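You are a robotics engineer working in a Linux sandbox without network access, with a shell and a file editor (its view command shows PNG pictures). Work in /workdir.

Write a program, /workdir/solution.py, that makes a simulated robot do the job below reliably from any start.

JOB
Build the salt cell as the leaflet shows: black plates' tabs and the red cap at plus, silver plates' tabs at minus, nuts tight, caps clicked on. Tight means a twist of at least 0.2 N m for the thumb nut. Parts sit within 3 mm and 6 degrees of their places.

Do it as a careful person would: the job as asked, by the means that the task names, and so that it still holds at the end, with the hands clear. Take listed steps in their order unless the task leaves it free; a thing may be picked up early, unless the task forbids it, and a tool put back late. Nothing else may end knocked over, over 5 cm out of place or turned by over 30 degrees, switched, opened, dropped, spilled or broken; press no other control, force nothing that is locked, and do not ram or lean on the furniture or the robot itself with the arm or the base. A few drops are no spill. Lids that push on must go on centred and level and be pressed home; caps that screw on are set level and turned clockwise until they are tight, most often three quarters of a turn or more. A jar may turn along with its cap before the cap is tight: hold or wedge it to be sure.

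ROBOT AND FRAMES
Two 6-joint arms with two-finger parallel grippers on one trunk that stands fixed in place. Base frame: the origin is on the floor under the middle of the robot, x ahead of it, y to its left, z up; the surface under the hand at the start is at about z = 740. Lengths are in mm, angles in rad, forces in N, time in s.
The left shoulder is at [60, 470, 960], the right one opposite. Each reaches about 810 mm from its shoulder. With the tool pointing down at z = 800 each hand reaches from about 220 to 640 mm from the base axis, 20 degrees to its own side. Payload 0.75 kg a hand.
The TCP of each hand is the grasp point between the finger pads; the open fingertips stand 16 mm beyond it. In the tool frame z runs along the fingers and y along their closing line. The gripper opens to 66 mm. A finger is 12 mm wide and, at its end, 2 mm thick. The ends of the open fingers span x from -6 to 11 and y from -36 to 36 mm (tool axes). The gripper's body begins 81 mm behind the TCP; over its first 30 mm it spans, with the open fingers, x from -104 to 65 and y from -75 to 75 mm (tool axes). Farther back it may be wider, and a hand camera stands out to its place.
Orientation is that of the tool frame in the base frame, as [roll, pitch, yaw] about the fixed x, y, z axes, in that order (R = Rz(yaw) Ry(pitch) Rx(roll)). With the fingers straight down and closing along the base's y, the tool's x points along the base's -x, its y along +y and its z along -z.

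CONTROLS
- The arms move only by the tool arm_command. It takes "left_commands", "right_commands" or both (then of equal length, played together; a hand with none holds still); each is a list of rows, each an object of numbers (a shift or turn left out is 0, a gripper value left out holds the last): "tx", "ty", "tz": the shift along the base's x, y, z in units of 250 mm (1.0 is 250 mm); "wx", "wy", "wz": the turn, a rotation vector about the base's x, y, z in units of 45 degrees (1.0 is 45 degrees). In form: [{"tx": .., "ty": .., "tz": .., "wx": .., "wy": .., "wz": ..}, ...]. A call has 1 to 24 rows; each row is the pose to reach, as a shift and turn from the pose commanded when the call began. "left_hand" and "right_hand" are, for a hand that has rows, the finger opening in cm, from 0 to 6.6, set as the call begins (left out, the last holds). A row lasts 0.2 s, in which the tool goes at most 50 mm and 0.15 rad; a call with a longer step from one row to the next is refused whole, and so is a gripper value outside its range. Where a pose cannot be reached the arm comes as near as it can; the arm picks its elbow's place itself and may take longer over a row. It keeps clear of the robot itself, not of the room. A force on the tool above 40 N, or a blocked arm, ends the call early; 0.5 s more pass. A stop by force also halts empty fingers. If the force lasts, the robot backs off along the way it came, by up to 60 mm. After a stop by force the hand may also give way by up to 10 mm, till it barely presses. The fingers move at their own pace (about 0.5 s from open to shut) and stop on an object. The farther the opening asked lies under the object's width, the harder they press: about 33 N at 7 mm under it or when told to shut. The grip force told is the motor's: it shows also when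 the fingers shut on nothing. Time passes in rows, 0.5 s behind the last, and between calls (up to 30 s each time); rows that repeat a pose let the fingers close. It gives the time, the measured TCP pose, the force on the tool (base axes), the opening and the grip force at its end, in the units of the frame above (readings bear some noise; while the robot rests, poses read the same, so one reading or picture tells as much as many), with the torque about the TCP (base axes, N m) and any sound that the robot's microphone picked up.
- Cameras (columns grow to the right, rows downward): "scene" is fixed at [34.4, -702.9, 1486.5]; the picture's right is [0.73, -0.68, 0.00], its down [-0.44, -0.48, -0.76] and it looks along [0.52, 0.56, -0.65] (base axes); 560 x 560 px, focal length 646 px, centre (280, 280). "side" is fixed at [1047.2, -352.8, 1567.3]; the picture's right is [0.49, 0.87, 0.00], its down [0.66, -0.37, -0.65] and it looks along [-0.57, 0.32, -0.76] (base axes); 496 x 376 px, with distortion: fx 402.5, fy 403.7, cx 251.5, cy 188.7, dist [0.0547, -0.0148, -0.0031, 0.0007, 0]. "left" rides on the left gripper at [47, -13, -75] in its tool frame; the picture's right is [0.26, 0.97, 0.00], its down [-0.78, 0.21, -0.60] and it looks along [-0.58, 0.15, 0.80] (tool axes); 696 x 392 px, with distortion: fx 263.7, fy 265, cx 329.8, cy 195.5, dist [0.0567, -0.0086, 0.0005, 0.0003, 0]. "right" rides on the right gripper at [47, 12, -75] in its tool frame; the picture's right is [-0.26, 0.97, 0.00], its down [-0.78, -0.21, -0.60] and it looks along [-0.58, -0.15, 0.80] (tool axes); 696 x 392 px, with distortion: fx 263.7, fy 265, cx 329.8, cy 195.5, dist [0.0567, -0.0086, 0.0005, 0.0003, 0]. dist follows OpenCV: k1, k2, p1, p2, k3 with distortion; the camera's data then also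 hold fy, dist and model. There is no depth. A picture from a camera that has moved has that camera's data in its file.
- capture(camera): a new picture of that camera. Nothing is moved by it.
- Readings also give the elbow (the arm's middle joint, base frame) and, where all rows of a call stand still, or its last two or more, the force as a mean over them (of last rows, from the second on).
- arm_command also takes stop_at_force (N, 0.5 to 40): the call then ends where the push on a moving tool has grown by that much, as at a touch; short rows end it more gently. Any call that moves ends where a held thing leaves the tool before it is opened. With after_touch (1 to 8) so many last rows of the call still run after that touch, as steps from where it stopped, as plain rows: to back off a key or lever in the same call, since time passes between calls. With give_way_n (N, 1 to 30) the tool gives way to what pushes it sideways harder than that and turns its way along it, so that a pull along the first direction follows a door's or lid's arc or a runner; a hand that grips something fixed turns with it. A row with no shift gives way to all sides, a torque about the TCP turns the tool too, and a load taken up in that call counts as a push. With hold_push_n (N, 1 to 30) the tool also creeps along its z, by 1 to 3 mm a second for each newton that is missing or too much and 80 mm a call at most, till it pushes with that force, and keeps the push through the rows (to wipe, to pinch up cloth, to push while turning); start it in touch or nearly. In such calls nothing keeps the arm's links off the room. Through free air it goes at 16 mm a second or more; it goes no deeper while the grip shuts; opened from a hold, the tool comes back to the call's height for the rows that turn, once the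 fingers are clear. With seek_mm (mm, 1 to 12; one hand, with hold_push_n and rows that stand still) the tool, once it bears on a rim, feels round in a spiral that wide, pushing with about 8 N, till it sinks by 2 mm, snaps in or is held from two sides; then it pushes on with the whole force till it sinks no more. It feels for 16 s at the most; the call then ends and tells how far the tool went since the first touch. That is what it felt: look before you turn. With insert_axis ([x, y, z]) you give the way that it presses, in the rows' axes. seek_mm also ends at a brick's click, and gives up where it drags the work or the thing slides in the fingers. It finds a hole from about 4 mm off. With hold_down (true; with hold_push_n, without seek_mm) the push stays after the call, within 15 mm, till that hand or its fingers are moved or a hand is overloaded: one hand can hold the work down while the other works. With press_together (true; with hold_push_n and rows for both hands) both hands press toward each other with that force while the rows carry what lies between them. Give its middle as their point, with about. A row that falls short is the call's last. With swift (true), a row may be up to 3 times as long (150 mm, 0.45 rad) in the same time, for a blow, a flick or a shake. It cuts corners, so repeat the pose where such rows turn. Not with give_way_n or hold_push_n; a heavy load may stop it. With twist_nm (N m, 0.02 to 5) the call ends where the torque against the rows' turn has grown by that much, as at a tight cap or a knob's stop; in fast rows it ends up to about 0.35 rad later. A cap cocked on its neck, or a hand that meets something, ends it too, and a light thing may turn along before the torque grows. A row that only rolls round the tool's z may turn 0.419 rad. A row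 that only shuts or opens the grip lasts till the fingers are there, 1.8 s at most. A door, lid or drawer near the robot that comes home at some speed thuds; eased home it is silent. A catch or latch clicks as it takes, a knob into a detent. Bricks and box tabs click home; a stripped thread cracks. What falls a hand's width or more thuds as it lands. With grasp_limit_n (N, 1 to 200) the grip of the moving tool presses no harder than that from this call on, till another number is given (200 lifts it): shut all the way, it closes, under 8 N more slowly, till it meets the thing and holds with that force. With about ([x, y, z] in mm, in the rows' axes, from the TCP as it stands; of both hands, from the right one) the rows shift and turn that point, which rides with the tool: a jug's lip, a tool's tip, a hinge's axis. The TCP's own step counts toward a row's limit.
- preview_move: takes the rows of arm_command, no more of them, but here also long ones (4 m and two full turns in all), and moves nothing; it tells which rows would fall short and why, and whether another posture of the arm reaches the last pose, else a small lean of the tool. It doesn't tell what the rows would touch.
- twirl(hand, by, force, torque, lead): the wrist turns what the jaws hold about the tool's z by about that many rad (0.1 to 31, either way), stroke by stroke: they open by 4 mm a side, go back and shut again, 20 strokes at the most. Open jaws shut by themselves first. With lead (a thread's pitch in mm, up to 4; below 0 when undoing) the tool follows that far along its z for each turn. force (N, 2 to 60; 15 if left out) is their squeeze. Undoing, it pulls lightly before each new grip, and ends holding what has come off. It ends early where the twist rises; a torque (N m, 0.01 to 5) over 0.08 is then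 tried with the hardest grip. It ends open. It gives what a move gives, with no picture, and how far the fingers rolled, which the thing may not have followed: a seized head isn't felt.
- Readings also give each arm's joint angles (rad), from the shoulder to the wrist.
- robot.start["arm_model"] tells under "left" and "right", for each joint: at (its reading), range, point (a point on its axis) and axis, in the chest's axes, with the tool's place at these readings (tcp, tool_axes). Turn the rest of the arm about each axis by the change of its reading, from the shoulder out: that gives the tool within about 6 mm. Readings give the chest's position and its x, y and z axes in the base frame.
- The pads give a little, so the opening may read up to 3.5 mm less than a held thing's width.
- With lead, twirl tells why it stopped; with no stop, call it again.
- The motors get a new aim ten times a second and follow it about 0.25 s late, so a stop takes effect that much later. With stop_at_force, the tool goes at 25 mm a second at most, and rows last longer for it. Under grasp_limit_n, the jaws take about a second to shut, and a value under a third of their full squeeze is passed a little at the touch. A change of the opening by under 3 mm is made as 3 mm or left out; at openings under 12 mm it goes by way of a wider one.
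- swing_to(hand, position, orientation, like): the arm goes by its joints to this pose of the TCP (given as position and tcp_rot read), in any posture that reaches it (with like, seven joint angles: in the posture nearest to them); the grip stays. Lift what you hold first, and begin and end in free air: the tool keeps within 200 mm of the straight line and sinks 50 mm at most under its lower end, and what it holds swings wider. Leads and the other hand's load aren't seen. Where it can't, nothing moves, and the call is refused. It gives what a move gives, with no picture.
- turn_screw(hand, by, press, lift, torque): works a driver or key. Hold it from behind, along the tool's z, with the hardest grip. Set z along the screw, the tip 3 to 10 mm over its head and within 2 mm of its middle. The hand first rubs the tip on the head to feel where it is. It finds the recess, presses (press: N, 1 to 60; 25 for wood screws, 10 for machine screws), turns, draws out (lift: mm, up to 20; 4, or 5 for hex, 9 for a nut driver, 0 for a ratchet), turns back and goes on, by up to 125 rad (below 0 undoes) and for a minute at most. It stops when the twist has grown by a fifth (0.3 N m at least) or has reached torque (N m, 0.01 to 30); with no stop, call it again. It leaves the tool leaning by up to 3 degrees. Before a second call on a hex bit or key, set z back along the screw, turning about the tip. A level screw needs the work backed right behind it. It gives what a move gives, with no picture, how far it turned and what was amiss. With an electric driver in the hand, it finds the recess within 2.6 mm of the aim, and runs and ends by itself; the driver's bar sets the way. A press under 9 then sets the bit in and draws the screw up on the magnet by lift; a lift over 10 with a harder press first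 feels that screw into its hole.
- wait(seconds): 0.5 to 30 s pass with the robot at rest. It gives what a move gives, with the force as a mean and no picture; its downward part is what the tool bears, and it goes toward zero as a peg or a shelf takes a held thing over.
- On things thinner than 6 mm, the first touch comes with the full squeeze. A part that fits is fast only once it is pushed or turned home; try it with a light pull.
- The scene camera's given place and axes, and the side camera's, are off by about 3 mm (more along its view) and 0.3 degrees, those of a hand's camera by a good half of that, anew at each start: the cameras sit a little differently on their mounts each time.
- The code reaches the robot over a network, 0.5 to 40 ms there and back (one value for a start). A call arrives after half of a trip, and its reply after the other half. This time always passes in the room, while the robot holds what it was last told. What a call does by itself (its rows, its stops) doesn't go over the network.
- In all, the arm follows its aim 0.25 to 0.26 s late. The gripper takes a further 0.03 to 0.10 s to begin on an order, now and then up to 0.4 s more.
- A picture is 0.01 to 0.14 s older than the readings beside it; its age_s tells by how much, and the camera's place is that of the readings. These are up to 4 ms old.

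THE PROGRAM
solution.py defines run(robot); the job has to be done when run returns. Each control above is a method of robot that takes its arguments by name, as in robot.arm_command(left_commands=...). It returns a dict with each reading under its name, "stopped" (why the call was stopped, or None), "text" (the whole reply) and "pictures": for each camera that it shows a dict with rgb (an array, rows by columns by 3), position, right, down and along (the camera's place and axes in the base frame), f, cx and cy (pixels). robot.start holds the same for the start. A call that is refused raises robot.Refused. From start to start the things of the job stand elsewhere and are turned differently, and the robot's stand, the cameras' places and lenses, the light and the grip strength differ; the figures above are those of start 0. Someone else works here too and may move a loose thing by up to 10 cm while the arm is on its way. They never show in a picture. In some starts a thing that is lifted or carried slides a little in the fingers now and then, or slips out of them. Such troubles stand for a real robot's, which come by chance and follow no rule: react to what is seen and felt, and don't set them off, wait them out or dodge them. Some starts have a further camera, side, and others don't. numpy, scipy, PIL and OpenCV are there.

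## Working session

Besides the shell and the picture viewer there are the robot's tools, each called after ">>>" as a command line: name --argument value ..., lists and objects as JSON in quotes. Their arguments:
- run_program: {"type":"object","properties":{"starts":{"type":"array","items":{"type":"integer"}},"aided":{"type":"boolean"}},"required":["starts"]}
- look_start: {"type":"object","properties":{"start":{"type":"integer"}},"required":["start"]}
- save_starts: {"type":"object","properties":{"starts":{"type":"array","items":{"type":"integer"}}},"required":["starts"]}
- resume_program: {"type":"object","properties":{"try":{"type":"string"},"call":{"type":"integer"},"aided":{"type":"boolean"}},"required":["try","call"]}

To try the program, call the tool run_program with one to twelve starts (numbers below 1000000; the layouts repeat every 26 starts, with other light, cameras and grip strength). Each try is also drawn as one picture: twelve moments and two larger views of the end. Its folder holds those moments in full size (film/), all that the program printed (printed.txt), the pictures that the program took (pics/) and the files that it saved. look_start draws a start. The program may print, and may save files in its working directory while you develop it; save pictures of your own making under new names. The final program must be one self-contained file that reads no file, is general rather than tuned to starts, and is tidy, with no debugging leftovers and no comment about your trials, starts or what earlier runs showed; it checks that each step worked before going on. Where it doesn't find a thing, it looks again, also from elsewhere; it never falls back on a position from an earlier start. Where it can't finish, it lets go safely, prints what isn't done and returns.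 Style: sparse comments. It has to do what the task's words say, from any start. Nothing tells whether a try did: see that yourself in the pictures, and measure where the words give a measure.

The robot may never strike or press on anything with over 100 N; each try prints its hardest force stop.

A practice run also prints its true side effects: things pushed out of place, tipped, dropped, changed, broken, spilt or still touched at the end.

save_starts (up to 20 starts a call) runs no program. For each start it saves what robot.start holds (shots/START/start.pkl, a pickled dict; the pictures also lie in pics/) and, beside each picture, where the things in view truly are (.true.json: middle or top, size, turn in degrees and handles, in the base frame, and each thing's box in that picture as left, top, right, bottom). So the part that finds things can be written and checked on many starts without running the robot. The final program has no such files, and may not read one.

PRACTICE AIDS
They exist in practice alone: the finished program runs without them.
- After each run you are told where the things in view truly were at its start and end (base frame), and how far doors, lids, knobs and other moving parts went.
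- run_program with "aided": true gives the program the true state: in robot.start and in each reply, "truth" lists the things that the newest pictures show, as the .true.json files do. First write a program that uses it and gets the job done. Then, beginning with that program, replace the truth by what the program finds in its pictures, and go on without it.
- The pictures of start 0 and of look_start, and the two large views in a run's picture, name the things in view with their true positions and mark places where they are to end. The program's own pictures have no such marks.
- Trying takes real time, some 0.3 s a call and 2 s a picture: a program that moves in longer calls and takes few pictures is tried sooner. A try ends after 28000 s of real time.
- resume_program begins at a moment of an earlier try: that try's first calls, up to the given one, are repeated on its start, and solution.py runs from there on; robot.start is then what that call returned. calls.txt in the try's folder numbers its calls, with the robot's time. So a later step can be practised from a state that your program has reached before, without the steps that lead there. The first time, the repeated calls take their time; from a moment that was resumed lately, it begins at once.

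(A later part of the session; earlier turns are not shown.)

```bash
cd /workdir/dev; cat src/c_view.py src/d_world.py
```

```text
# ---------------------------------------------------------------- pictures

# One finger in the tool frame, y counted outward from its pad: the tip, the waist and the knuckle.
FINGER_TIP = np.array([[-2.3, 0.2, 16], [7.9, 0.2, 16], [7.5, 2.1, 16], [-2.3, 2.1, 16]])
FINGER_WAIST = np.array([[-17.8, 4.3, -30], [17.2, 4.3, -30], [17.2, 21.2, -30], [-17.8, 21.2, -30]])
FINGER_KNUCKLE = np.array([[17, 2, -30], [20, 22, -32], [25, 42, -48], [29, 2, -48], [29, 42, -62],
                           [-26, 4, -62], [-26, 42, -62], [-18, 4, -30]])
RIMMED = [MATERIALS.index('white'), MATERIALS.index('yellow')]  # these show a rim even against their own flank


def colour_features(rgb):
    light = rgb.mean(-1) + 0.15
    return np.stack([(rgb[..., 0] - rgb[..., 1]) / light, (rgb[..., 2] - rgb[..., 1]) / light,
                     np.log(np.maximum(light, 0.05) / 1.15)], -1)


def strangeness(features, material):
    """How many spreads a colour lies from a material's."""
    row = PALETTE[MATERIALS.index(material) if isinstance(material, str) else material]
    return norm((features - row[..., :3]) / row[..., 3:], axis=-1)


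class View:
    """A picture taken from the pose `camera`. A hand's view also has the camera's mount and the opening."""

    def __init__(self, picture, camera, mount=None, opening=None):
        self.rgb = np.asarray(picture['rgb'], np.float32)
        self.focal = np.array([picture['f'], picture.get('fy', picture['f'])], float)
        self.centre = np.array([picture['cx'], picture['cy']], float)
        self.lens = np.array(picture.get('dist', np.zeros(5)), float)
        self.camera = camera
        self.image = None
        self.free = np.zeros(self.rgb.shape[:2], np.uint8)
        self.free[3:-3, 3:-3] = 1
        if mount is not None:
            self.mask_fingers(mount, opening)

    def pixels(self, points, camera=None):
        p = carry(inv(self.camera if camera is None else camera), points)
        x, y = np.moveaxis(np.clip(p[..., :2] / np.maximum(p[..., 2:], 1), -1.9, 1.9), -1, 0)
        k1, k2, p1, p2, k3 = self.lens
        r2 = x * x + y * y
        scale = 1 + r2 * (k1 + r2 * (k2 + r2 * k3))
        bent = [x * scale + 2 * p1 * x * y + p2 * (r2 + 2 * x * x), y * scale + p1 * (r2 + 2 * y * y) + 2 * p2 * x * y]
        return np.where(p[..., 2:] > 5, np.stack(bent, -1) * self.focal + self.centre, -99)

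    def rays(self, pixels):
        flat = (np.asarray(pixels, float).reshape(-1, 1, 2) - self.centre) / self.focal
        flat = cv2.undistortPoints(flat, np.eye(3), self.lens)[:, 0]
        return unit(np.c_[flat, np.ones(len(flat))] @ self.camera[:3, :3].T)

    def ground(self, pixels, z):
        rays, eye = self.rays(pixels), self.camera[:3, 3]
        return eye + rays * ((z - eye[2]) / np.minimum(rays[:, 2], -1e-3))[:, None]

    def mask_fingers(self, mount, opening):
        for side in SIDES:
            for part in (np.r_[FINGER_TIP, FINGER_WAIST], FINGER_KNUCKLE):
                points = (part + [0, opening / 2, 0]) * [1, side, 1]
                p = carry(inv(mount), points)
                hull = cv2.convexHull((p[:, :2] / np.maximum(p[:, 2:], 4)).astype(np.float32))[:, 0]
                rim = np.concatenate([np.linspace(a, b, 30) for a, b in zip(hull, np.roll(hull, -1, 0))])
                rim = np.round(self.pixels(np.c_[rim, np.ones(len(rim))] * 50, np.eye(4))).astype(np.int32)
                cv2.fillPoly(self.free, [rim], 0)
                cv2.polylines(self.free, [rim], True, 0, 5)

    @staticmethod
    def sample(image, pixels, interpolation=cv2.INTER_LINEAR):
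        flat = np.asarray(pixels, np.float32).reshape(-1, 2)
        grid = np.pad(flat, ((0, -len(flat) % 512 or 512), (0, 0))).reshape(-1, 512, 2)
        values = cv2.remap(image, grid[..., 0].copy(), grid[..., 1].copy(), interpolation)
        return values.reshape(-1, *image.shape[2:])[:len(flat)].reshape(np.shape(pixels)[:-1] + image.shape[2:])

    def visible(self, pixels):
        return self.sample(self.free, pixels, cv2.INTER_NEAREST) > 0

    def shows(self, solids, pose):
        spots = np.concatenate([np.linspace(solid.lo, solid.hi, 5) for solid in solids])
        return self.visible(self.pixels(carry(pose, spots))).any()

    def table_colour(self):
        x, y = np.meshgrid(np.arange(270, 720, 6.0), np.arange(-600, 450, 6.0))
        pixels = self.pixels(np.stack([x, y, np.full_like(x, TABLE)], -1).reshape(-1, 3))
        seen = self.sample(self.rgb, pixels[self.visible(pixels)])
        seen = seen[(np.ptp(seen, axis=1) < 0.3 * seen.mean(1)) & (seen.mean(1) > 70)]
        return np.percentile(seen, 60, axis=0) if len(seen) > 200 else None

    def balance(self, white):
        self.image = (self.rgb / white).astype(np.float32)

    def cast(self, bodies, rays):
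        """Distance and material of what each ray meets first. A body is a pair of solids and their pose."""
        depth, material = np.full(len(rays), np.inf), np.full(len(rays), -1)
        for solids, pose in bodies:
            origin, local = carry(inv(pose), self.camera[:3, 3]), rays @ pose[:3, :3]
            for solid in solids:
                distance = solid.hit(origin, local)
                nearer = distance < depth
                depth[nearer], material[nearer] = distance[nearer], solid.material
        return depth, material

    def model_edges(self, bodies):
        """The bodies' edges that should show: point, pixel, outward normal, pixels per mm, material, body."""
        eye = self.camera[:3, 3]
        rows = [np.zeros((0, 11))]
        for index, (solids, pose) in enumerate(bodies):
            R = pose[:3, :3]
            for solid in solids:
                o = solid.outline(carry(inv(pose), eye))
                rows.append(np.c_[carry(pose, o[:, :3]), o[:, 3:6] @ R.T, o[:, 6:] @ R.T,
                                  np.tile([solid.material, index], (len(o), 1))])
        rows = np.concatenate(rows)
        rows = rows[self.visible(self.pixels(rows[:, :3]))]
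        points, tangents, outward = rows[:, :3], rows[:, 3:6], rows[:, 6:9]
        material, owner = rows[:, 9].astype(int), rows[:, 10].astype(int)
        pixels = self.pixels(points)
        slopes = np.stack([(self.pixels(points + step) - pixels) * 20 for step in np.eye(3) / 20], -1)
        normals = unit(np.einsum('nij,nj->ni', slopes, tangents))[:, ::-1] * [1, -1]
        gain = np.einsum('ni,nij->nj', normals, slopes)
        sign = np.sign((gain * outward).sum(1))[:, None]
        normals, gain = normals * sign, gain * sign
        keep = np.ones(len(rows), bool)
        if len(rows):
            distance = norm(points - eye, axis=1)
            depth, inside = self.cast(bodies, self.rays(pixels - 1.2 * normals))
            behind, outside = self.cast(bodies, self.rays(pixels + 1.2 * normals))
            keep = (inside == material) & (abs(depth - distance) < 4) & (behind > distance - 2.5)
            keep &= (outside != material) | np.isin(material, RIMMED) & (behind < distance + 6)
        return [a[keep] for a in (points, pixels, normals, gain, material, owner)]

    def picture_edges(self, pixels, normals, material, reach):
        """The three best steps in colour along each normal: their offsets in pixels and their weights."""
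        steps = np.arange(-int(reach.max()) - 2.5, int(reach.max()) + 2.6, 0.5)
        line = pixels[:, None] + steps[:, None] * normals[:, None]
        along = (normals[:, ::-1] * [1, -1])[:, None]
        rgb = sum(self.sample(self.image, line + k * along) for k in (-1, 0, 1)) / 3
        free = self.visible(line)
        change = rgb[:, 2:] - rgb[:, :-2]
        change = (change[:, 2:] + 2 * change[:, 1:-1] + change[:, :-2])[:, 2:-2] / 4
        grey = change.mean(-1, keepdims=True)
        size = norm(grey + 2 * (change - grey), axis=-1)
        before, at, after = size[:, :-2], size[:, 1:-1], size[:, 2:]
        offsets = steps[5:-5] + 0.25 * np.clip((after - before) / (2 * at - before - after + 1e-6), -1, 1)
        odd = strangeness(colour_features(rgb), material[:, None])
        inner, outer = odd[:, 1:-9], odd[:, 9:-1]
        weight = (at >= before) & (at > after) & (abs(offsets) < reach[:, None]) & free[:, 1:-9] & free[:, 9:-1]
        weight = weight * at ** 2 / (at ** 2 + 0.07 ** 2) / (1 + (inner / 3) ** 4) / (1 + np.exp(np.clip(2 * (inner - outer), -9, 9)))
        best = np.argsort(-weight, axis=1)[:, :3]
        return np.take_along_axis(offsets, best, 1), np.take_along_axis(weight, best, 1)

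    def fit(self, bodies, basis, rounds=3):
        """Lays the bodies' edges on the picture's.

        basis[0] turns standard normal unknowns into the camera's twist, basis[1:] into the bodies'.
        Gives the unknowns, their covariance, and for each body its edges sought and found.
        """
        first = [self.camera] + [pose for _, pose in bodies]
        ones = np.eye(basis.shape[2])
        total, belief, information = np.zeros(len(ones)), ones, 0 * ones
        sought = found = np.zeros(len(bodies))
        for number in range(rounds):
            poses = [twisted(pose, twist) for pose, twist in zip(first, basis @ total)]
            self.camera = poses[0]
            points, pixels, normals, gain, material, owner = self.model_edges(
                [(solids, pose) for (solids, _), pose in zip(bodies, poses[1:])])
            if len(points) < 6:
                break
            J = -np.c_[gain, np.cross(points - poses[0][:3, 3], gain)] @ basis[0]
            for index in np.unique(owner):
                own = owner == index
                J[own] += np.c_[gain[own], np.cross(points[own] - poses[index + 1][:3, 3], gain[own])] @ basis[index + 1]
            scatter = np.sqrt(((J @ belief) * J).sum(1))
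            reach = np.clip(2.5 * scatter + 2, 3, 30)
            offsets, weights = self.picture_edges(pixels, normals, material, reach)
            step, information, agreed = agree(J, offsets, weights, total, belief, reach)
            total = total + step
            belief = inv(ones + information / (30 if number == 0 else 1))
            sought, found = np.bincount(owner, minlength=len(bodies)), np.bincount(owner, agreed, len(bodies))
        self.camera = first[0]
        return total, inv(ones + information), sought, found


def agree(J, offsets, weights, total, belief, reach):
    """The step that most edge candidates agree on, the information they give, and each edge's support."""
    def support(steps, width):
        miss = offsets - (steps @ J.T)[..., None]
        return weights * np.exp(-0.5 * (miss / width) ** 2)

    def cost(steps, width):
        return ((total + steps) ** 2).sum(-1) / 2 - np.log(support(steps, width).max(-1) + 0.15).sum(-1) / 3

    starts = np.zeros((1, len(total)))
    if np.percentile(reach, 90) > 6:
        draws = np.random.default_rng(0).standard_normal((300, len(total))) @ np.linalg.cholesky(belief).T
        starts = np.r_[starts, draws[np.argsort(cost(draws, np.maximum(reach / 6, 1)[:, None]))[:4]]]
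    results = []
    for step in starts:
        for width in np.geomspace(np.maximum(reach / 4, 1.0), 0.6, 9):
            share = support(step, width[:, None])
            share = share / (share.sum(1, keepdims=True) + 0.08)
            trust = (share * weights).sum(1) / (1.5 * width) ** 2
            target = (share * offsets).sum(1) / (share.sum(1) + 1e-9)
            information = J.T @ (J * trust[:, None])
            step = np.linalg.solve(np.eye(len(total)) + information, J.T @ (trust * target) - total)
        results.append((cost(step, 0.8), step, information))
    _, step, information = min(results, key=lambda r: r[0])
    return step, information, np.minimum(support(step, 1.0).max(1) * 2.5, 1)


# ---------------------------------------------------------------- what is known of the world

class Thing:
    """A part or a camera. `seat` is its pose on the hand or the cell that carries it, else in the base frame."""

    def __init__(self, kind, seat, carrier=None):
        self.kind, self.seat, self.carrier = kind, seat, carrier
        self.solids = SHAPES.get(kind, [])
        self.low = np.min([solid.lo for solid in self.solids] or [0 * UP], 0)
        self.high = np.max([solid.hi for solid in self.solids] or [0 * UP], 0)
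        self.corners = np.stack(np.meshgrid(*zip(self.low, self.high)), -1).reshape(-1, 3)
        self.slots = None
        self.sought, self.match = 0, 0.0

    @property
    def pose(self):
        return self.seat if self.carrier is None else self.carrier.pose @ self.seat

    @property
    def place(self):
        return self.pose[:3, 3]

    def slopes(self, size):
        """Its twist per unit of each of the world's unknowns."""
        if self.carrier is None:
            H, R = np.zeros((6, size)), np.eye(3)
        else:
            H, R = self.carrier.slopes(size), self.carrier.pose[:3, :3]
            H[:3] += np.cross(H[3:].T, R @ self.seat[:3, 3]).T
        H[:, self.slots] = np.kron(np.eye(2), R)
        return H

    def correct(self, change):
        self.seat = twisted(self.seat, change)


class World:
    """One Kalman filter over the arms' errors, the cameras' mounts and the parts' poses."""

    def __init__(self):
        self.members, self.things = [], []
        self.doubt = np.zeros((0, 0))

    @property
    def cell(self):
        return next((thing for thing in self.things if thing.kind == 'cell'), None)

    def loose(self, kind):
        return [thing for thing in self.things if thing.kind == kind and thing.carrier is None]

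    def enrol(self, member, doubt):
        member.slots = slice(len(self.doubt), len(self.doubt) + len(doubt))
        self.doubt = np.pad(self.doubt, (0, len(doubt)))
        self.members.append(member)
        self.reset(member.slots, doubt)
        return member

    def add(self, kind, pose, doubt):
        self.things.append(self.enrol(Thing(kind, pose), doubt))
        return self.things[-1]

    def reset(self, slots, doubt, kept=0.0):
        self.doubt[slots] *= kept
        self.doubt[:, slots] *= kept
        self.doubt[slots, slots] += doubt

    def put(self, thing, pose, doubt, carrier=None):
        thing.seat, thing.carrier = pose if carrier is None else inv(carrier.pose) @ pose, carrier
        self.blur(thing, doubt, 0.0)

    def blur(self, thing, doubt, kept=1.0):
        """Adds a doubt that is given in the thing's own axes."""
        turn = np.kron(np.eye(2), thing.seat[:3, :3])
        self.reset(thing.slots, turn @ doubt @ turn.T, kept)

    def observe(self, camera, view, least=0.55):
        """Fits the things in view, and learns from it if enough of their edges are found."""
        for thing in self.things:
            thing.sought, thing.match = 0, 0.0
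            self.blur(thing, spread([0.03, 0.03, 0], [0, 0, 0.02]))
        seen = [thing for thing in self.things if view.shows(thing.solids, thing.pose)]
        root = np.linalg.cholesky(self.doubt + 1e-12 * np.eye(len(self.doubt)))
        while seen:
            basis = np.array([member.slopes(len(root)) for member in (camera, *seen)]) @ root
            _, size, axes = np.linalg.svd((basis * TWIST_SCALE[:, None]).reshape(-1, len(root)), full_matrices=False)
            axes = axes[size > 0.05].T
            unknowns, left, sought, found = view.fit([(thing.solids, thing.pose) for thing in seen], basis @ axes)
            for thing, count, share in zip(seen, sought, found / np.maximum(sought, 12)):
                thing.sought, thing.match = count, share
            if found.sum() < max(least * sought.sum(), 15):
                break
            gain = root @ axes
            self.doubt -= gain @ (np.eye(len(left)) - left) @ gain.T
            for member in self.members:
                member.correct((gain @ unknowns)[member.slots])
            view.camera = camera.pose
            return True
        return False
```

```bash
cd /workdir/dev; cat src/e_arm.py src/e_arm2.py
```

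```text
# ---------------------------------------------------------------- arms

ELBOW = np.array([59.55, 0, 300])
UPPER, FORE, HAND = norm(ELBOW), 300.0, 199.8
CRANK = np.arctan2(ELBOW[0], ELBOW[2])
JOINT_READINGS = [0, 1, 3, 4, 5, 6]
JOINT_SIGNS = {'left': np.array([-1, 1, 1, -1, 1, -1]), 'right': np.ones(6)}
JOINT_LOW = np.array([-3.0, -1.7, 0.44, -2.95, 0.15, -3.02])
JOINT_HIGH = np.array([3.0, 1.17, 3.0, 2.95, 2.15, 3.02])
ROW_KEYS = ('tx', 'ty', 'tz', 'wx', 'wy', 'wz')
ROW_UNITS = np.array([250, 250, 250, 45 * DEG, 45 * DEG, 45 * DEG])


def forward(q):
    """The tool's pose from the shoulder, and its twist per unit of each joint."""
    R0 = rot_z(q[0])
    R1 = R0 @ rot_y(q[1])
    R2 = R1 @ rot_y(q[2])
    R3 = R2 @ rot_z(q[3])
    R5 = R3 @ rot_y(q[4]) @ rot_z(q[5])
    elbow = R1 @ ELBOW
    wrist = elbow + R2[:, 2] * FORE
    tcp = wrist + R5[:, 2] * HAND
    axes = np.array([UP, R0[:, 1], R0[:, 1], R2[:, 2], R3[:, 1], R5[:, 2]])
    levers = tcp - np.array([0 * UP, 0 * UP, elbow, wrist, wrist, wrist])
    return frame(tcp, R5), np.c_[np.cross(axes, levers), axes].T


def inverse(pose):
    """Joint angles for a pose from the shoulder; out of reach, the arm is stretched toward it."""
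    wrist = pose[:3, 3] - pose[:3, 2] * HAND
    bend = np.arccos(np.clip((wrist @ wrist - UPPER ** 2 - FORE ** 2) / (2 * UPPER * FORE), -1, 1))
    lean = np.arctan2(norm(wrist[:2]), wrist[2]) - np.arctan2(FORE * np.sin(bend), UPPER + FORE * np.cos(bend))
    return with_wrist([heading(wrist), lean - CRANK, bend + CRANK], pose[:3, :3])


def with_wrist(q, R):
    """The first three of these joints, and a wrist that gives the tool the axes R."""
    M = (rot_z(q[0]) @ rot_y(q[1] + q[2])).T @ R
    return np.array([*q[:3], np.arctan2(M[1, 2], M[0, 2]), np.arccos(np.clip(M[2, 2], -1, 1)), np.arctan2(M[2, 1], -M[2, 0])])


def reachable(q):
    return bool(np.all((JOINT_LOW < q) & (q < JOINT_HIGH)))


def loads(q):
    """A measure of the torque that the arm's weight puts on each joint."""
    elbow, wrist = UPPER * np.sin(q[1] + CRANK), FORE * np.sin(q[1] + q[2])
    across = np.cos(q[1] + q[2]) * np.cos(q[3]) * np.sin(q[4]) + np.sin(q[1] + q[2]) * np.cos(q[4])
    roll = -np.sin(q[1] + q[2]) * np.sin(q[3]) * np.sin(q[4])
    pitch = np.sin(q[1] + q[2]) * np.cos(q[3]) * np.cos(q[4]) + np.cos(q[1] + q[2]) * np.sin(q[4])
    return np.array([0, 3 * elbow + 2 * wrist + 100 * across, 2 * wrist + 100 * across, 100 * roll, 100 * pitch, 0]) / 300


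def pointing(azimuth, tilt, roll=0.0):
    """Tool axes: fingers down, leaning by `tilt` toward `azimuth`. At a roll of pi the camera is on top."""
    return rot_z(azimuth) @ rot_y(np.pi - tilt) @ rot_z(roll)


def between(A, B, count):
    twist = twist_between(A, B)
    return [twisted(A, twist * (k + 1) / count) for k in range(count)]


def pose_of_camera(picture):
    axes = np.array([picture['right'], picture['down'], picture['along']]).T
    return frame(picture['position'], Rotation.from_matrix(axes).as_matrix())


class Arm:
    """One arm, steered in joint space: its aim leads each joint by that joint's sag and friction."""

    SAG = np.array([0, -6.4, -2.7, -23, -20, 0]) * 1e-3
    FRICTION = np.array([2.7, 7, 6.5, 4.7, 4.7, 4.2]) * 1e-3
    FRICTION_PER_LOAD = np.array([0, 3.8, 0, 0, 0, 0]) * 1e-3
    SLACK = np.array([0.5, 0.7, 0.7, 0.3, 0.3, 0.3]) * 1e-3
    # Errors of the readings: joint offsets, give under load, the shoulder's twist, and a passing twist of the tool.
    OFFSETS, GIVE, STAND, PASSING = slice(0, 6), slice(6, 12), slice(12, 18), slice(18, 24)
    ERROR_SIZES = np.r_[np.array([10, 10, 10, 40, 45, 50, 0, 1.5, 3, 6, 6, 0]) * 1e-3,
                        8, 6, 3, 0.005, 0.005, 0.002, 0.3, 0.3, 0.3, 0.0012, 0.0012, 0.0012]

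    def __init__(self, robot, world, side):
        self.robot, self.world, self.side = robot, world, side
        start = robot.start
        self.shoulder = np.add(start['chest position'], start['arm_model'][side]['point'][1])
        self.errors = np.zeros(24)
        self.slots = None
        world.enrol(self, np.diag(self.ERROR_SIZES ** 2))
        self.reply, self.q = start, self.joints(start)
        self.way = np.zeros(6)
        self.aim = self.aim_for(self.q, self.way)
        self.pose = self.tool(self.q)
        mount = inv(shifted(forward(self.q)[0], self.shoulder)) @ pose_of_camera(start['pictures'][side])
        self.camera = world.enrol(Thing(side, mount, self), spread(1.7, 0.2))
        self.white = None

    def joints(self, reply):
        """The joint readings, which are coarse, refined by the pose that is read beside them."""
        q = np.array(reply[self.side + '_joint angles'])[JOINT_READINGS] * JOINT_SIGNS[self.side]
        R = Rotation.from_euler('xyz', reply[self.side + '_tcp_rot']).as_matrix()
        T, J = forward(q)
        weight = np.array([0.007, 0.007, 0.007, 1, 1, 1])
        miss = twist_between(T, frame(reply[self.side + '_position'] - self.shoulder, R))
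        return q + np.linalg.lstsq(np.r_[J * weight[:, None], np.eye(6)], np.r_[miss * weight, np.zeros(6)])[0]

    @property
    def opening(self):
        return self.reply[self.side + '_gripper_width']

    def tool(self, q):
        """Where the tool truly is at these joint readings."""
        e = self.errors
        T = forward(q + e[self.OFFSETS] + e[self.GIVE] * loads(q))[0]
        return twisted(twisted(frame(self.shoulder), e[self.STAND]) @ T, e[self.PASSING])

    def solve(self, pose):
        """The joint readings at which the tool truly has this pose."""
        e = self.errors
        q = inverse(inv(twisted(frame(self.shoulder), e[self.STAND])) @ twisted(pose, -e[self.PASSING]))
        q = q - e[self.OFFSETS]
        return q - e[self.GIVE] * loads(q - e[self.GIVE] * loads(q))

    def slopes(self, size):
        T, J = forward(self.q + self.errors[self.OFFSETS])
        stand = np.eye(6)
        stand[:3, 3:] = np.cross(np.eye(3), T[:3, 3]).T
        H = np.zeros((6, size))
        H[:, self.slots] = np.c_[J, J * loads(self.q), stand, np.eye(6)]
        return H

    def correct(self, change):
        self.errors += change
        self.pose = self.tool(self.q)

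    def aim_for(self, q, way):
        load = loads(q)
        return q + self.SAG * load + way * (self.FRICTION + self.FRICTION_PER_LOAD * abs(load))

    def send(self, aims, opening=None, **options):
        """Plays joint aims as rows. Tells why the robot stopped, if it did."""
        rows = []
        for before, aim in zip([self.aim] + aims, aims):
            step = twist_between(forward(before)[0], forward(aim)[0])
            rows += list(np.linspace(before, aim, int(max(norm(step[:3]) / 47, norm(step[3:]) / 0.14)) + 2)[1:])
        if opening is not None:
            options[self.side + '_hand'] = float(np.clip(opening, 0, 66)) / 10
        for first in range(0, len(rows), 24):
            start = forward(self.aim)[0]
            commands = [dict(zip(ROW_KEYS, (twist_between(start, forward(aim)[0]) / ROW_UNITS).tolist()))
                        for aim in rows[first:first + 24]]
            self.reply = self.robot.arm_command(**{self.side + '_commands': commands}, **options)
            self.aim = rows[first:first + 24][-1]
            stopped = self.reply['stopped'] or next((key for key in self.reply if 'out of reach' in key), None)
            if stopped:
                return stopped
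        return None

    def follow(self, path, opening=None, pause=0, touch=False, **options):
        """Leads the joints along a path, after `pause` rows for the fingers. Without a touch it learns from its miss."""
        aims, q, way = [self.aim] * pause, self.q, self.way
        for number, target in enumerate(path):
            moves = ((target - q) * way > 0) | (abs(target - q) > self.SLACK)
            way = np.where(moves, np.sign(target - q), way)
            if number == 0 and (way != self.way).any():
                aims.append(self.aim_for(q, way))
            q = np.where(moves, target, q)
            aims.append(self.aim_for(q, way))
        stopped = self.send(aims + aims[-1:], opening, **options)
        self.way = way
        self.arrive(stopped)
        if len(path) and not (stopped or touch):
            miss = norm(forward(q)[1] @ (self.q - q) * TWIST_SCALE)
            self.aim = self.aim + (self.q - q) * (0.2 if miss < 7 else 0.7)
        return stopped

    def arrive(self, stopped=None):
        q = self.joints(self.reply)
        if stopped:
            self.aim, self.way = q, np.zeros(6)
        kept = np.exp(-norm(q - self.q) / 0.25)
        J = forward(q)[1] * np.minimum(0.4 * abs(q - self.q) + 1e-4, 0.2e-3)
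        passing = slice(self.slots.start + self.PASSING.start, self.slots.stop)
        self.world.reset(passing, (1 - kept ** 2) * np.diag(self.ERROR_SIZES[self.PASSING] ** 2) + J @ J.T, kept)
        self.errors[self.PASSING] *= kept
        self.q, self.pose = q, self.tool(q)

    def line(self, start, end, step=25.0):
        twist = twist_between(start, end)
        count = int(max(norm(twist[:3]), 250 * norm(twist[3:])) / step) + 1
        return [self.solve(pose) for pose in between(start, end, count)]

    def capture(self):
        picture = self.robot.capture(camera=self.side)['pictures'][self.side]
        view = View(picture, self.camera.pose, self.camera.seat, self.opening)
        if self.white is None:
            self.white = view.table_colour()
        view.balance(self.white)
        return view


# ---------------------------------------------------------------- moving clear of things

def shell(x, y, z, step):
    """Points on the faces of a box."""
    grid = np.stack(np.meshgrid(*[np.linspace(a, b, int((b - a) / step) + 2) for a, b in (x, y, z)], indexing='ij'), -1)
    skin = np.ones(grid.shape[:3], bool)
    skin[1:-1, 1:-1, 1:-1] = False
    return grid[skin]


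HOUSING = np.concatenate([shell((-22, 22), (-74, 74), (-98, -72), 8), shell((-105, -30), (-23, 23), (-138, -90), 10),
                          shell((30, 63), (3, 21), (-92, -70), 9), shell((-30, 30), (-22, 22), (-140, -92), 10),
                          shell((-30, 30), (-32, 32), (-215, -140), 16)])
FINGER = np.concatenate([*np.linspace(FINGER_TIP, FINGER_WAIST, 11),
                         shell((-22, 22), (4, 25), (-48, -30), 8), shell((-29, 29), (2, 28), (-72, -48), 9)])
PLINTH = box('jet', (-300, 170), (-800, 800), (TABLE, 845))
LEAFLET_BEHIND, LEAFLET_SIDE, LEAFLET_LEAN = 125, 330, 0.25  # the room behind the cell that is left to the leaflet
HOVER = 32
HOME = (0, -0.1, 2.1, 0, 1.0)


class Hand(Arm):
    """An arm that plans its way among the known things."""

    @property
    def load(self):
        return next((thing for thing in self.world.things if thing.carrier is self), None)

    def outer_points(self, poses, opening, load=None):
        """Points on the hand, and on a load, for each tool pose."""
        parts = [HOUSING * [1, -np.sign(self.shoulder[1]), 1]]
        parts += [(FINGER + [0, opening / 2, 0]) * [1, side, 1] for side in SIDES]
        if load is not None:
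            parts += [carry(load.seat, shell(*zip(solid.lo, solid.hi), 9)) for solid in load.solids]
        poses = np.asarray(poses)
        return np.concatenate(parts) @ poses[:, :3, :3].transpose(0, 2, 1) + poses[:, None, :3, 3]

    def room(self, poses, opening, load=None, spare=()):
        """For each tool pose, the gap between the hand and the nearest thing, up to 25 mm."""
        points = self.outer_points(poses, opening, load)
        gaps = np.minimum(points[..., 2] - TABLE, PLINTH.distance(points))
        gaps[:, len(HOUSING):] += 10 * (load is None)  # fingers may come down to the table
        lowest, highest = points.min((0, 1)), points.max((0, 1))
        for thing in self.world.things:
            if not isinstance(thing.carrier, Arm) and thing not in spare:
                corners = carry(thing.pose, thing.corners)
                low, high = corners.min(0) - 28, corners.max(0) + 28
                if np.all((low < highest) & (high > lowest)):
                    near = np.all((points > low) & (points < high), -1)
                    local = carry(inv(thing.pose), points[near])
                    gaps[near] = np.min([gaps[near]] + [solid.distance(local) for solid in thing.solids], 0)
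        gaps[:, :len(HOUSING)] -= 3
        return np.minimum(gaps.min(1), 25)

    def strain(self, pose):
        """How awkward a tool pose is for the joints; infinite where they cannot take it."""
        q = self.solve(pose)
        over = [(1.2 - q[2]) / 0.2, (0.58 - q[4]) / 0.1, (abs(q[3]) - 2.0) / 0.4, (abs(q[5]) - 2.6) / 0.15, (q[1] - 1.0) / 0.1]
        return np.sum(np.maximum(over, 0) ** 2) if reachable(q) else np.inf

    def ascent(self, pose, height, pull):
        """Joint path from a pose: straight up at first, then on to a height, drawn in toward the shoulder."""
        inward = unit((self.shoulder - pose[:3, 3]) * [1, 1, 0])
        rise = max(height - pose[2, 3], 0)
        knee = shifted(pose, min(rise, 25) * UP)
        for more in range(0, 100, 5):
            top = shifted(pose, rise * UP + (pull + more) * inward)
            if self.solve(top)[2] > 0.7:
                break
        return [self.solve(pose)] + self.line(pose, knee, 30)[:bool(rise)] + self.line(knee, top, 40)[:9 * (rise > 25 or pull + more > 0)]

    def crossings(self, a, b):
        """Joint paths from a to b. Those that keep a load level come first."""
        A, B = forward(a)[0], forward(b)[0]
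        shift = norm((A - B)[:3, 3])
        if self.load:
            change = B[:3, :3] @ A[:3, :3].T
            yaw = np.arctan2(change[1, 0] - change[0, 1], change[0, 0] + change[1, 1])
            rest = vector_of(rot_z(-yaw) @ change)
            for turn in (yaw, yaw - np.copysign(2 * np.pi, yaw)):
                shares = np.linspace(0, 1, int(max(shift / 38, np.hypot(turn, norm(rest)) / 0.13)) + 2)
                yield [with_wrist(a + (b - a) * k, rot_z(turn * k) @ rot_of(rest * k) @ A[:3, :3]) for k in shares]
        yield list(np.linspace(a, b, int(max(shift / 42, abs(b - a).max() / 0.13)) + 2))

    def passes(self, path, opening, gap):
        path = np.array(path)
        if not reachable(path[1:-1]) or len(path) > 1 and abs(np.diff(path, axis=0)).max() > 0.6:
            return False
        poses = [self.tool(q) for q in np.r_[path, (path[1:] + path[:-1]) / 2]]
        return self.room(poses, opening, self.load).min() >= gap

    def nears_leaflet(self, poses, opening, load=None):
        cell = self.world.cell
        if cell is None:
            return False
        x, y, z = (self.outer_points(poses, opening, load) - cell.place).T
        return np.any((abs(y) < LEAFLET_SIDE) & (x > LEAFLET_BEHIND + LEAFLET_LEAN * z))

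    def route(self, goal, opening):
        """Joint path up, across and down to a pose, or None."""
        needed = np.minimum(self.room([self.pose, goal], opening, self.load) - 1.5, 6)
        for choice in range(3):
            for pull, height in [(pull, height) for pull in (0, 60, 130) for height in (0, 800, 835, 870, 910, 960)]:
                up, down = self.ascent(self.pose, height, pull), self.ascent(goal, height, pull)
                for across in list(self.crossings(up[-1], down[-1]))[choice:choice + 1]:
                    if (self.passes(across, opening, 16 if len(across) > 2 else min(needed))
                            and not self.nears_leaflet([self.tool(q) for q in across], opening, self.load)
                            and self.passes(up, opening, needed[0]) and self.passes(down, opening, needed[1])):
                        return up[1:] + across[1:] + down[-2::-1]
        return None

    def move(self, path, opening=None, **options):
        """Follows a path and notices a load that is gone."""
        stopped = self.follow(path, opening, **options)
        load = self.load
        if load and opening is None and (self.opening < PARTS[load.kind].width - 7 or 'left the tool' in (stopped or '')):
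            raise Lost(f'the {load.kind} slipped out of the fingers', load)
        return stopped

    def go(self, pose, step=25.0, **options):
        path = self.line(self.pose, pose, step)
        if not reachable(np.array(path[-1])):
            raise Trouble('out of reach')
        return self.move(path, **options)

    def travel(self, goal, opening=None):
        for _ in range(3):
            path = self.route(goal, max(self.opening, opening or 0)) if reachable(self.solve(goal)) else None
            if path is None:
                raise Trouble('no clear way')
            if not self.move(path, opening):
                return
        raise Trouble('the arm is held up')

    def park(self):
        q = np.r_[HOME, self.q[5]]
        if abs(q - self.q).max() > 0.1:
            self.travel(self.tool(q))

    def grip(self, opening):
        self.follow([], opening, pause=2)

    def look(self):
        """Takes a picture and learns from it. A load that has slid in the fingers is sought more widely."""
        view, load = self.capture(), self.load
        if load:
            self.world.blur(load, spread(0.25, np.multiply(0.4, PARTS[load.kind].play)))
        self.world.observe(self.camera, view)
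        if load and load.match < 0.6:
            self.world.blur(load, spread(3, np.multiply(5, PARTS[load.kind].play)))
            self.world.observe(self.camera, view)
        return view
```

```bash
cd /workdir/dev; cat src/f_find.py src/g_plan.py src/h_task.py src/i_build.py
```

```text
# ---------------------------------------------------------------- finding things

STOCK = {'cell': 1, 'black plate': 3, 'silver plate': 2, 'bar': 1, 'nut': 2, 'red cap': 1, 'black cap': 1, 'ring': 8}
REACH = 745
GRID = 1.5
GRID_X, GRID_Y = np.meshgrid(np.arange(170, 830, GRID), np.arange(-760, 620, GRID), indexing='ij')
WITHIN_REACH = np.hypot(GRID_X - 60, abs(GRID_Y) - 470) < REACH


def stencils(kind, yaw):
    """For each height of a kind's main colour: a filter that rewards its face and punishes what lies around it."""
    main = 'teal' if kind == 'cell' else MATERIALS[SHAPES[kind][0].material]
    faces = [s for s in SHAPES[kind] if MATERIALS[s.material] == main and s.edges]
    if 'cap' in kind:
        faces = [box(main, (-CAP_RADIUS, CAP_RADIUS), (-CAP_LENGTH / 2, CAP_LENGTH / 2), (0, CAP_RADIUS))]
    half = int(max(norm(np.maximum(abs(s.lo), abs(s.hi))[:2]) for s in faces) / GRID) + 6
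    spots = np.stack(np.meshgrid(*[np.arange(-half, half + 1) * GRID] * 2, [0], indexing='ij'), -1)[:, :, 0] @ rot_z(yaw)
    gaps = [s.distance(spots + s.middle * UP) for s in faces]
    outside = np.min(gaps, 0)
    filters = []
    for top in sorted({s.hi[2] for s in faces}):
        gap = np.min([g for g, s in zip(gaps, faces) if s.hi[2] == top], 0)
        face, around = gap < 0, (outside > 1) & (gap < 7)
        hole = np.any([norm(spots[..., :2] - (x, y), axis=-1) < r - 0.5 for x, y, r in faces[0].holes] or [0 * face], 0)
        face &= ~hole
        weights = face / face.sum() - around / around.sum()
        if kind == 'ring':
            weights = (weights + face / face.sum() - hole / hole.sum()) / 2
        filters.append((top, weights.astype(np.float32)))
    return main, filters


def candidates(view, kind, level, area):
    """Poses at which the picture's colours look like this kind, the best first."""
    features = colour_features(view.image)
    yaws = [0] if kind in ('ring', 'nut') else np.arange(0, np.pi * (1 if kind == 'bar' or 'cap' in kind else 2), 7.5 * DEG)
    rows, columns = np.nonzero(area)
    window = np.s_[max(rows.min() - 60, 0):rows.max() + 60, max(columns.min() - 60, 0):columns.max() + 60]
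    x, y = GRID_X[window], GRID_Y[window]
    maps, scores = {}, []
    for yaw in yaws:
        main, filters = stencils(kind, yaw)
        for top, _ in filters:
            if top not in maps:
                pixels = view.pixels(np.stack([x, y, np.full_like(x, level + top)], -1))
                seen = view.sample(features, pixels)
                like = seen[..., 2] + seen[..., 1] - seen[..., 0] if kind == 'ring' else np.exp(-strangeness(seen, main) ** 2 / 8)
                maps[top] = (like * view.visible(pixels)).astype(np.float32)
        scores.append(np.mean([cv2.filter2D(maps[top], -1, weights) for top, weights in filters], 0))
    best, turn = np.max(scores, 0) * area[window], np.argmax(scores, 0)
    peaks = np.argwhere((best == cv2.dilate(best, np.ones((11, 11)))) & (best > 0.1))
    peaks = sorted(map(tuple, peaks), key=lambda peak: -best[peak])[:6 * STOCK[kind]]
    return [(best[peak], resting(kind, x[peak], y[peak], yaws[turn[peak]], level)) for peak in peaks]


def try_out(view, kind, pose, others, doubt):
    """Fits one thing alone. Gives the share of its edges that are found, and its pose."""
    basis = np.zeros((len(others) + 2, 6, 6))
    basis[1] = np.sqrt(doubt)
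    unknowns, _, sought, found = view.fit([(SHAPES[kind], pose), *others], basis)
    whole = sum(len(solid.outline(carry(inv(pose), view.camera[:3, 3]))) for solid in SHAPES[kind])
    return found[0] / max(sought[0], 0.45 * whole), twisted(pose, basis[1] @ unknowns)


# ---------------------------------------------------------------- choosing grips

PAD = np.concatenate([np.linspace(a, b, 150) for a, b in (
    ((-17.8, 0, -30), (-2.7, 0, 16.4)), ((-2.7, 0, 16.4), (9.3, 0, 16.4)), ((9.3, 0, 16.4), (17.2, 0, -30)))])
TILTS = {np.pi: (12, 20, 28, 35, 39, 42), 0: (0, 12, 22, 30, 36, 41, 45, 49)}  # with the camera on top, and underneath
Grip = namedtuple('Grip', 'cost seat tilt exact')
Leg = namedtuple('Leg', 'cost hand part turn seat berth', defaults=[None] * 5)


def twins(kind, pose):
    """The turns about the upright that leave a part as it is."""
    step = PARTS[kind].symmetry if abs(pose[2, 2]) > 0.7 else 360
    return [frame(R=rot_z(a * DEG)) for a in range(0, 360, step)]


@cache
def grips(kind, level):
    """The ways to hold a kind that rests at this height: pinched along its x, with the tool leaning along its y.

    Only with the camera on top is the view good enough for exact work. A long part reaches farther when it is held
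    near its end, and a plate also when the tool cants to one side.
    """
    facts, rest = PARTS[kind], resting(kind, 0, 0, 0, level)
    sides = (1,) if len(twins(kind, rest)) > 1 else (-1, 1) if 'cap' in kind else (1, -1)
    ends = (1, 1.17, 1.55) if facts.spot[1] else (1,)
    found = []
    for side, end, roll in product(sides, ends, TILTS):
        spot = carry(rest, np.multiply(facts.spot, [1, side * end, 1]))
        for tilt, cant in product(TILTS[roll], (0, -4.5, 4.5)):
            if cant and not ('plate' in kind and tilt > 35 and level > TABLE):
                continue
            R = rot_y(cant * DEG) @ pointing(side * np.pi / 2, tilt * DEG, roll)
            bite = min(facts.bite + abs(R[2, 1]) * facts.width / 2, spot[2] - TABLE - 0.3)
            middle = PAD[np.nonzero(np.diff(PAD @ R[2] < (PAD @ R[2]).min() + bite))[0]].mean(0)
            cost = ((tilt - 33) / 20) ** 2 + 2 * (end - 1) + 2 * bool(cant)
            found.append(Grip(cost, inv(frame(spot - R @ middle, R)) @ rest, tilt, roll > 0))
    return sorted(found, key=cost_of)


def cost_of(choice):
    return choice.cost


class Approach:
    """Tool poses to come down on from `rise` above. What they cost is worked out in full only when asked for."""

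    def __init__(self, hand, poses, opening, rise, spare):
        self.hand, self.opening, self.spare = hand, opening, spare
        self.columns = [[shifted(pose, h * UP) for h in np.linspace(0, rise, int(rise / 30) + 2)] for pose in poses]
        self.costs = np.array([hand.strain(pose) for pose in poses])
        self.rolls = np.array([hand.solve(pose)[5] for pose in poses])
        self.settled = np.zeros(len(poses), bool)

    def settle(self, index):
        if not self.settled[index]:
            column = self.columns[index]
            gap = self.hand.room(column, self.opening, spare=self.spare).min()
            self.costs[index] = max(self.costs[index], self.hand.strain(column[-1]) - 2, np.inf if gap < 1 else 0)
            self.costs[index] += (max(8 - gap, 0) / 3) ** 2 + 3 * self.hand.nears_leaflet(column, self.opening)
            self.settled[index] = True


class Errand:
    """Taking a kind of part to one of several berths."""

    def __init__(self, kind, berths, rise=HOVER, spare=(), exact=False):
        self.kind, self.berths, self.rise, self.spare, self.exact = kind, berths, rise, list(spare), exact
        self.endings = {}

    def leg(self, hands, part, pose=None, spare=()):
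        """The cheapest way to do it in one go, from where the part lies or from `pose`."""
        pose = part.pose if pose is None else pose
        turns, opening = twins(self.kind, pose), PARTS[self.kind].opening
        level = max(round(carry(pose, part.corners)[:, 2].min()), TABLE)
        best = Leg(np.inf)
        for hand in hands:
            if max(norm((place[:3, 3] - hand.shoulder)[:2]) for place in (pose, self.berths[0])) > REACH + 50:
                continue
            for grip in grips(self.kind, level):
                if grip.cost >= best.cost or self.exact and not grip.exact:
                    continue
                key = hand, grip.seat.round(3).tobytes()
                if key not in self.endings:
                    poses = [berth @ inv(grip.seat) for berth in self.berths]
                    self.endings[key] = Approach(hand, poses, opening, self.rise, self.spare + [part])
                end = self.endings[key]
                if grip.cost + end.costs.min() >= best.cost:
                    continue
                start = Approach(hand, [pose @ turn @ inv(grip.seat) for turn in turns], opening, HOVER, [part, *spare])
                winding = 0.3 * abs(start.rolls[:, None] - end.rolls) + 0.1 * abs(start.rolls[:, None] - hand.q[5])
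                while True:
                    costs = grip.cost + start.costs[:, None] + end.costs + winding
                    i, j = np.unravel_index(costs.argmin(), costs.shape)
                    if costs[i, j] >= best.cost:
                        break
                    if start.settled[i] and end.settled[j]:
                        best = Leg(costs[i, j], hand, part, turns[i], grip.seat, self.berths[j])
                    start.settle(i)
                    end.settle(j)
        return best


def clearance(things, points):
    """How far each point lies beside the nearest of these things."""
    gaps = np.full(np.shape(points)[:-1], 99.0)
    for thing in things:
        middle = carry(thing.pose, (thing.low + thing.high) / 2)
        local = carry(inv(thing.pose), np.multiply(points, [1, 1, 0]) + middle * UP)
        gaps = np.minimum(gaps, box('wood', *zip(thing.low, thing.high)).distance(local))
    return gaps


def free_places(hands, part, obstacles, movable=()):
    """Some well spread poses for a part on the table within these hands' reach, the most promising first.

    The first hand is the one that takes the part from there.
    """
    turns = twins(part.kind, resting(part.kind, 0, 0, 0, TABLE))
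    poses = np.array([resting(part.kind, x, y, yaw * DEG, TABLE) for x in range(270, 520, 20)
                      for y in range(-560, 400, 20) for yaw in range(0, 360 // len(turns), 15)])
    costs = norm(poses[:, :3, 3] - part.place, axis=1) / 500
    for hand, tilt in zip(hands, (39, 20)):
        seat = next(grip.seat for grip in grips(part.kind, TABLE + 10) if grip.tilt == tilt)
        wrists = np.array([carry(turn @ inv(seat), -HAND * UP) for turn in turns])
        wrists = wrists @ poses[:, :3, :3].transpose(0, 2, 1) + poses[:, None, :3, 3]
        stretch = np.maximum(abs(norm(wrists - hand.shoulder, axis=-1) - 400) - 110, 0) / 35
        costs += (stretch ** 2 + (np.maximum(PLINTH.hi[0] + 40 - wrists[..., 0], 0) / 12) ** 2).min(1)
    poses, costs = poses[costs < 25], costs[costs < 25]
    rim = shell(*zip(part.low, part.high), 16) @ poses[:, :3, :3].transpose(0, 2, 1) + poses[:, None, :3, 3]
    gaps = clearance(obstacles, rim).min(1)
    costs += np.where(gaps < 10, np.inf, (np.maximum(45 - gaps, 0) / 22) ** 2)
    costs += [len(in_the_way(pose, movable)) for pose in poses]
    places = []
    while len(places) < 30 and (costs < np.inf).any():
        places.append(poses[costs.argmin()])
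        costs[norm((poses - places[-1])[:, :3, [0, 3]] * [90, 1], axis=(1, 2)) < 38] = np.inf
    return places


def in_the_way(site, parts):
    """The parts that lie where a plate is to be passed on, or where the hand comes down behind it."""
    return [part for part in parts
            if SHAPES['site'][0].distance((part.place - site[:3, 3]) @ site[:3, :3] * [1, 1, 0]) < part.high[0] + 3]


# ---------------------------------------------------------------- handling parts

FAIR = 5  # for a leg that costs less than this, no better one is sought
SMALL = ('ring', 'nut', 'red cap', 'black cap')
Relay = namedtuple('Relay', 'cost part place', defaults=[None] * 2)


class Fitter:
    """Picks parts up and puts them down."""

    def __init__(self, robot):
        self.robot, self.world = robot, World()
        self.hands = [Hand(robot, self.world, side) for side in ('right', 'left')]
        self.site = []  # the room that is kept free around the bar while plates are passed on

    def engage(self, hand):
        for other in self.hands:
            if other is not hand:
                other.park()

    def pick(self, leg):
        hand, part, facts = leg.hand, leg.part, PARTS[leg.part.kind]

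        def over(height):
            return shifted(part.pose @ leg.turn @ inv(leg.seat), height * UP)

        self.engage(hand)
        hand.travel(over(HOVER), facts.opening)
        for _ in range(3):
            hand.look()
            if part.match < 0.5:
                raise Lost(f'the {part.kind} is not where it was', part)
            if norm(twist_between(hand.pose, over(HOVER))[:2]) < 6:
                break
            hand.go(over(HOVER))
        hand.move([hand.solve(over(height)) for height in (22, 14, 9, 5, 1)], touch=True)
        hand.grip(0)
        if abs(hand.opening - facts.width) > 4:
            hand.grip(facts.opening)
            hand.go(over(HOVER))
            raise Lost(f'the {part.kind} was missed', part)
        seat = inv(hand.pose) @ part.pose @ leg.turn
        R = rot_of(np.cross(seat[:3, 0], leg.seat[:3, 0])) @ seat[:3, :3]
        spot = carry(inv(leg.seat), leg.seat[:3, 3] * 0 + [0, 0, 12])
        spot[0] = 0
        self.world.put(part, hand.pose @ frame(carry(seat, spot) * [1, 0, 1] - R @ spot, R),
                       spread(1, np.multiply(1.5, facts.play)), hand)
        hand.go(shifted(hand.pose, HOVER * UP), step=16)

    def release(self, hand, rest, doubt, carrier=None):
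        part = hand.load
        hand.grip(PARTS[part.kind].opening)
        self.world.put(part, rest, doubt, carrier)

    def set_down(self, leg):
        hand, part = leg.hand, leg.part

        def over(height):
            return shifted(leg.berth @ inv(part.seat), height * UP)

        hand.travel(over(HOVER))
        hand.look()
        hand.move([hand.solve(over(height)) for height in (22, 14, 9, 5, 2)], touch=True)
        slip = twist_between(leg.berth, part.pose) * [1, 1, 0, 0, 0, 1]
        self.release(hand, twisted(leg.berth, slip), lying(part.kind, 2.0, 2.0))
        hand.go(shifted(hand.pose, HOVER * UP), step=16)
        hand.look()

    def shift(self, part, place, spare=()):
        berths = [place @ turn for turn in twins(part.kind, place)]
        leg = Errand(part.kind, berths, spare=spare).leg(self.hands, part)
        if leg.cost < np.inf:
            self.pick(leg)
            self.set_down(leg)
        return leg.cost < np.inf

    def nearest(self, spot):
        return min(self.hands, key=lambda hand: norm(spot - hand.shoulder))

    def obstacles(self, *but):
        return [thing for thing in self.world.things + self.site if thing not in but]

    def clear_away(self, part):
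        """Moves a part to a free place nearby."""
        places = free_places([self.nearest(part.place)], part, self.obstacles(part))
        if not any(self.shift(part, place) for place in places[:8]):
            raise Trouble(f'a {part.kind} is in the way')

    def relay(self, errand, part):
        """The best place to set a part down on its way. A plate, hard to pinch on the table, is laid on the bar."""
        small = [thing for kind in SMALL for thing in self.world.loose(kind)] * ('plate' in part.kind)
        spare = small + self.world.loose('bar') * ('plate' in part.kind)
        if 'plate' in part.kind:
            bar = spare[-1]
            places = [bar.pose @ turn for turn in twins('bar', bar.pose) if bar.place[2] < TABLE + 5]
            places += free_places(self.hands, part, self.obstacles(*spare, *self.site), small)
            places = [shifted(place, bar.high * UP) for place in places]
        else:
            hands = [self.nearest(errand.berths[0][:3, 3]), self.nearest(part.place)]
            places = free_places(hands, part, self.obstacles(part))
        found = []
        for place in places:
            cost = errand.leg(self.hands, part, place, spare).cost + len(in_the_way(place, small))
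            if cost < np.inf:
                berths = [place @ turn for turn in twins(part.kind, place)]
                cost += Errand(part.kind, berths, spare=spare).leg(self.hands, part).cost
            if cost < np.inf:
                found.append(Relay(cost + 4 * ('plate' in part.kind and not self.bar_under(place)), part, place))
                if len(found) > 7 or found[-1].cost < FAIR:
                    break
        return min(found, key=cost_of, default=Relay(np.inf))

    def bar_under(self, place):
        bar, = self.world.loose('bar')
        return norm(bar.place + bar.high * UP - place[:3, 3]) < 8 and abs(bar.pose[:3, 0] @ place[:3, 0]) > 0.99

    def pass_on(self, part, place):
        bar = self.world.loose('bar') * ('plate' in part.kind)
        if bar:
            self.site = [Thing('site', place)]
            for other in in_the_way(place, [thing for kind in SMALL for thing in self.world.loose(kind)]):
                self.clear_away(other)
            if not self.bar_under(place) and not self.shift(bar[0], shifted(place, -bar[0].high * UP)):
                raise Trouble('the bar cannot be laid under the plate')
            place = shifted(place, (bar[0].place - place[:3, 3]) * [1, 1, 0])
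        if not self.shift(part, place, bar):
            raise Trouble(f'the {part.kind} cannot be passed on')

    def fetch(self, errand):
        """Gets a part into a grip that suits the errand, by way of the table if need be."""
        for number in range(3):
            parts = sorted(self.world.loose(errand.kind), key=lambda part: norm(part.place - self.hands[0].shoulder))
            direct, relay = Leg(np.inf), Relay(np.inf)
            for part in parts:
                if direct.cost > FAIR:
                    direct = min(direct, errand.leg(self.hands, part), key=cost_of)
            for part in parts:
                if direct.cost > FAIR and relay.cost == np.inf:
                    relay = self.relay(errand, part)
            if direct.cost < relay.cost + 2 + 5 * number:
                self.pick(direct)
                return direct
            if relay.cost == np.inf:
                break
            self.pass_on(relay.part, relay.place)
        raise Trouble(f'no way was found to take a {errand.kind}')


# ---------------------------------------------------------------- the job

NOSE = 2 * DEG  # a plate comes down with its near hole first


def stack():
    """The leaflet's layers from the bottom up: each one's kind and its place in the cell's frame."""
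    layers, level = [], BOSS_TOP
    for kind in ('black plate', 'silver plate') * 2:
        layers += [(kind, (0, 0, level))] + [('ring', (0, side * ROD_Y, level + 2)) for side in (1, -1)]
        level += 10
    layers += [('black plate', (0, 0, level)), ('bar', (0, 0, level + 2))]
    return layers + [('nut', (0, side * ROD_Y, level + 10)) for side in (1, -1)]


class Builder(Fitter):
    def errand(self, kind, place, top):
        cell = self.world.cell
        berths = [cell.pose @ frame(place) @ turn for turn in twins(kind, frame())]
        below = [thing for thing in self.world.things if thing.carrier is cell and thing.kind not in ('nut', 'red cap', 'black cap')]
        return Errand(kind, berths, top - place[2] + 25, below, exact=True)

    def thread(self, leg, top):
        """Pokes at the tips till the held part's holes take them. Gives the tool's pose for a height over the tips."""
        hand, part, cell = leg.hand, leg.part, self.world.cell
        berth = inv(cell.pose) @ leg.berth
        holes = np.array([(x, y, 0) for x, y, _ in part.solids[0].holes] or [0 * UP])
        tips = carry(berth, holes) * [1, 1, 0] + top * UP
        aside = np.zeros(3)

        def over(height, nose=0.0):
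            lean = frame(holes[0], rot_x(nose * (len(holes) > 1))) @ frame(-holes[0])
            return cell.pose @ shifted(berth, aside + (top - berth[2, 3] + height) * UP) @ lean @ inv(part.seat)

        def offsets():
            return carry(inv(cell.pose) @ part.pose, holes) - tips

        hand.travel(over(22, NOSE))
        hand.look()
        for attempt in range(16):
            if attempt % 4 == 0:
                hand.go(over(10, NOSE), step=13)
                hand.look()
            hand.move([hand.solve(over(height, NOSE)) for height in (11, 7, 4, 1, -2, -5, -8)[attempt % 4 == 0:]], touch=True)
            felt = offsets()
            hand.look()
            seen = offsets()
            LOG('poke', attempt, felt.ravel(), seen.ravel(), aside[:2], round(part.match, 2))
            if np.all(seen[:, 2] < [-4, -1.8][:len(holes)]) and np.all(norm(seen[:, :2], axis=1) < 3):
                aside[:] = 0
                return over
            aside[:2] -= 0.4 * np.clip(seen[:, :2].mean(0), -3, 3)
            hand.go(over(8, NOSE), step=10)
        raise Trouble(f'the {part.kind} does not go on')

    def lay(self, kind, place):
        leg = self.fetch(self.errand(kind, place, ROD_TOP))
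        hand, part, cell = leg.hand, leg.part, self.world.cell
        rest = inv(cell.pose) @ leg.berth
        over = self.thread(leg, ROD_TOP)
        for _ in range(3):
            hand.go(over(place[2] - ROD_TOP + 2), step=9, touch=True)
            LOG('low', (part.place - carry(cell.pose, place)))
            if part.place[2] < carry(cell.pose, place)[2] + 7:
                break
            hand.look()
        clear = over(15)
        self.release(hand, cell.pose @ rest, spread([0.5, 0.5, 0.3], [0.1, 0.1, 0.4]), cell)
        hand.go(clear)
        hand.look()
        LOG('laid', kind, part.sought, round(part.match, 2), part.seat[:3, 3] - place)
```

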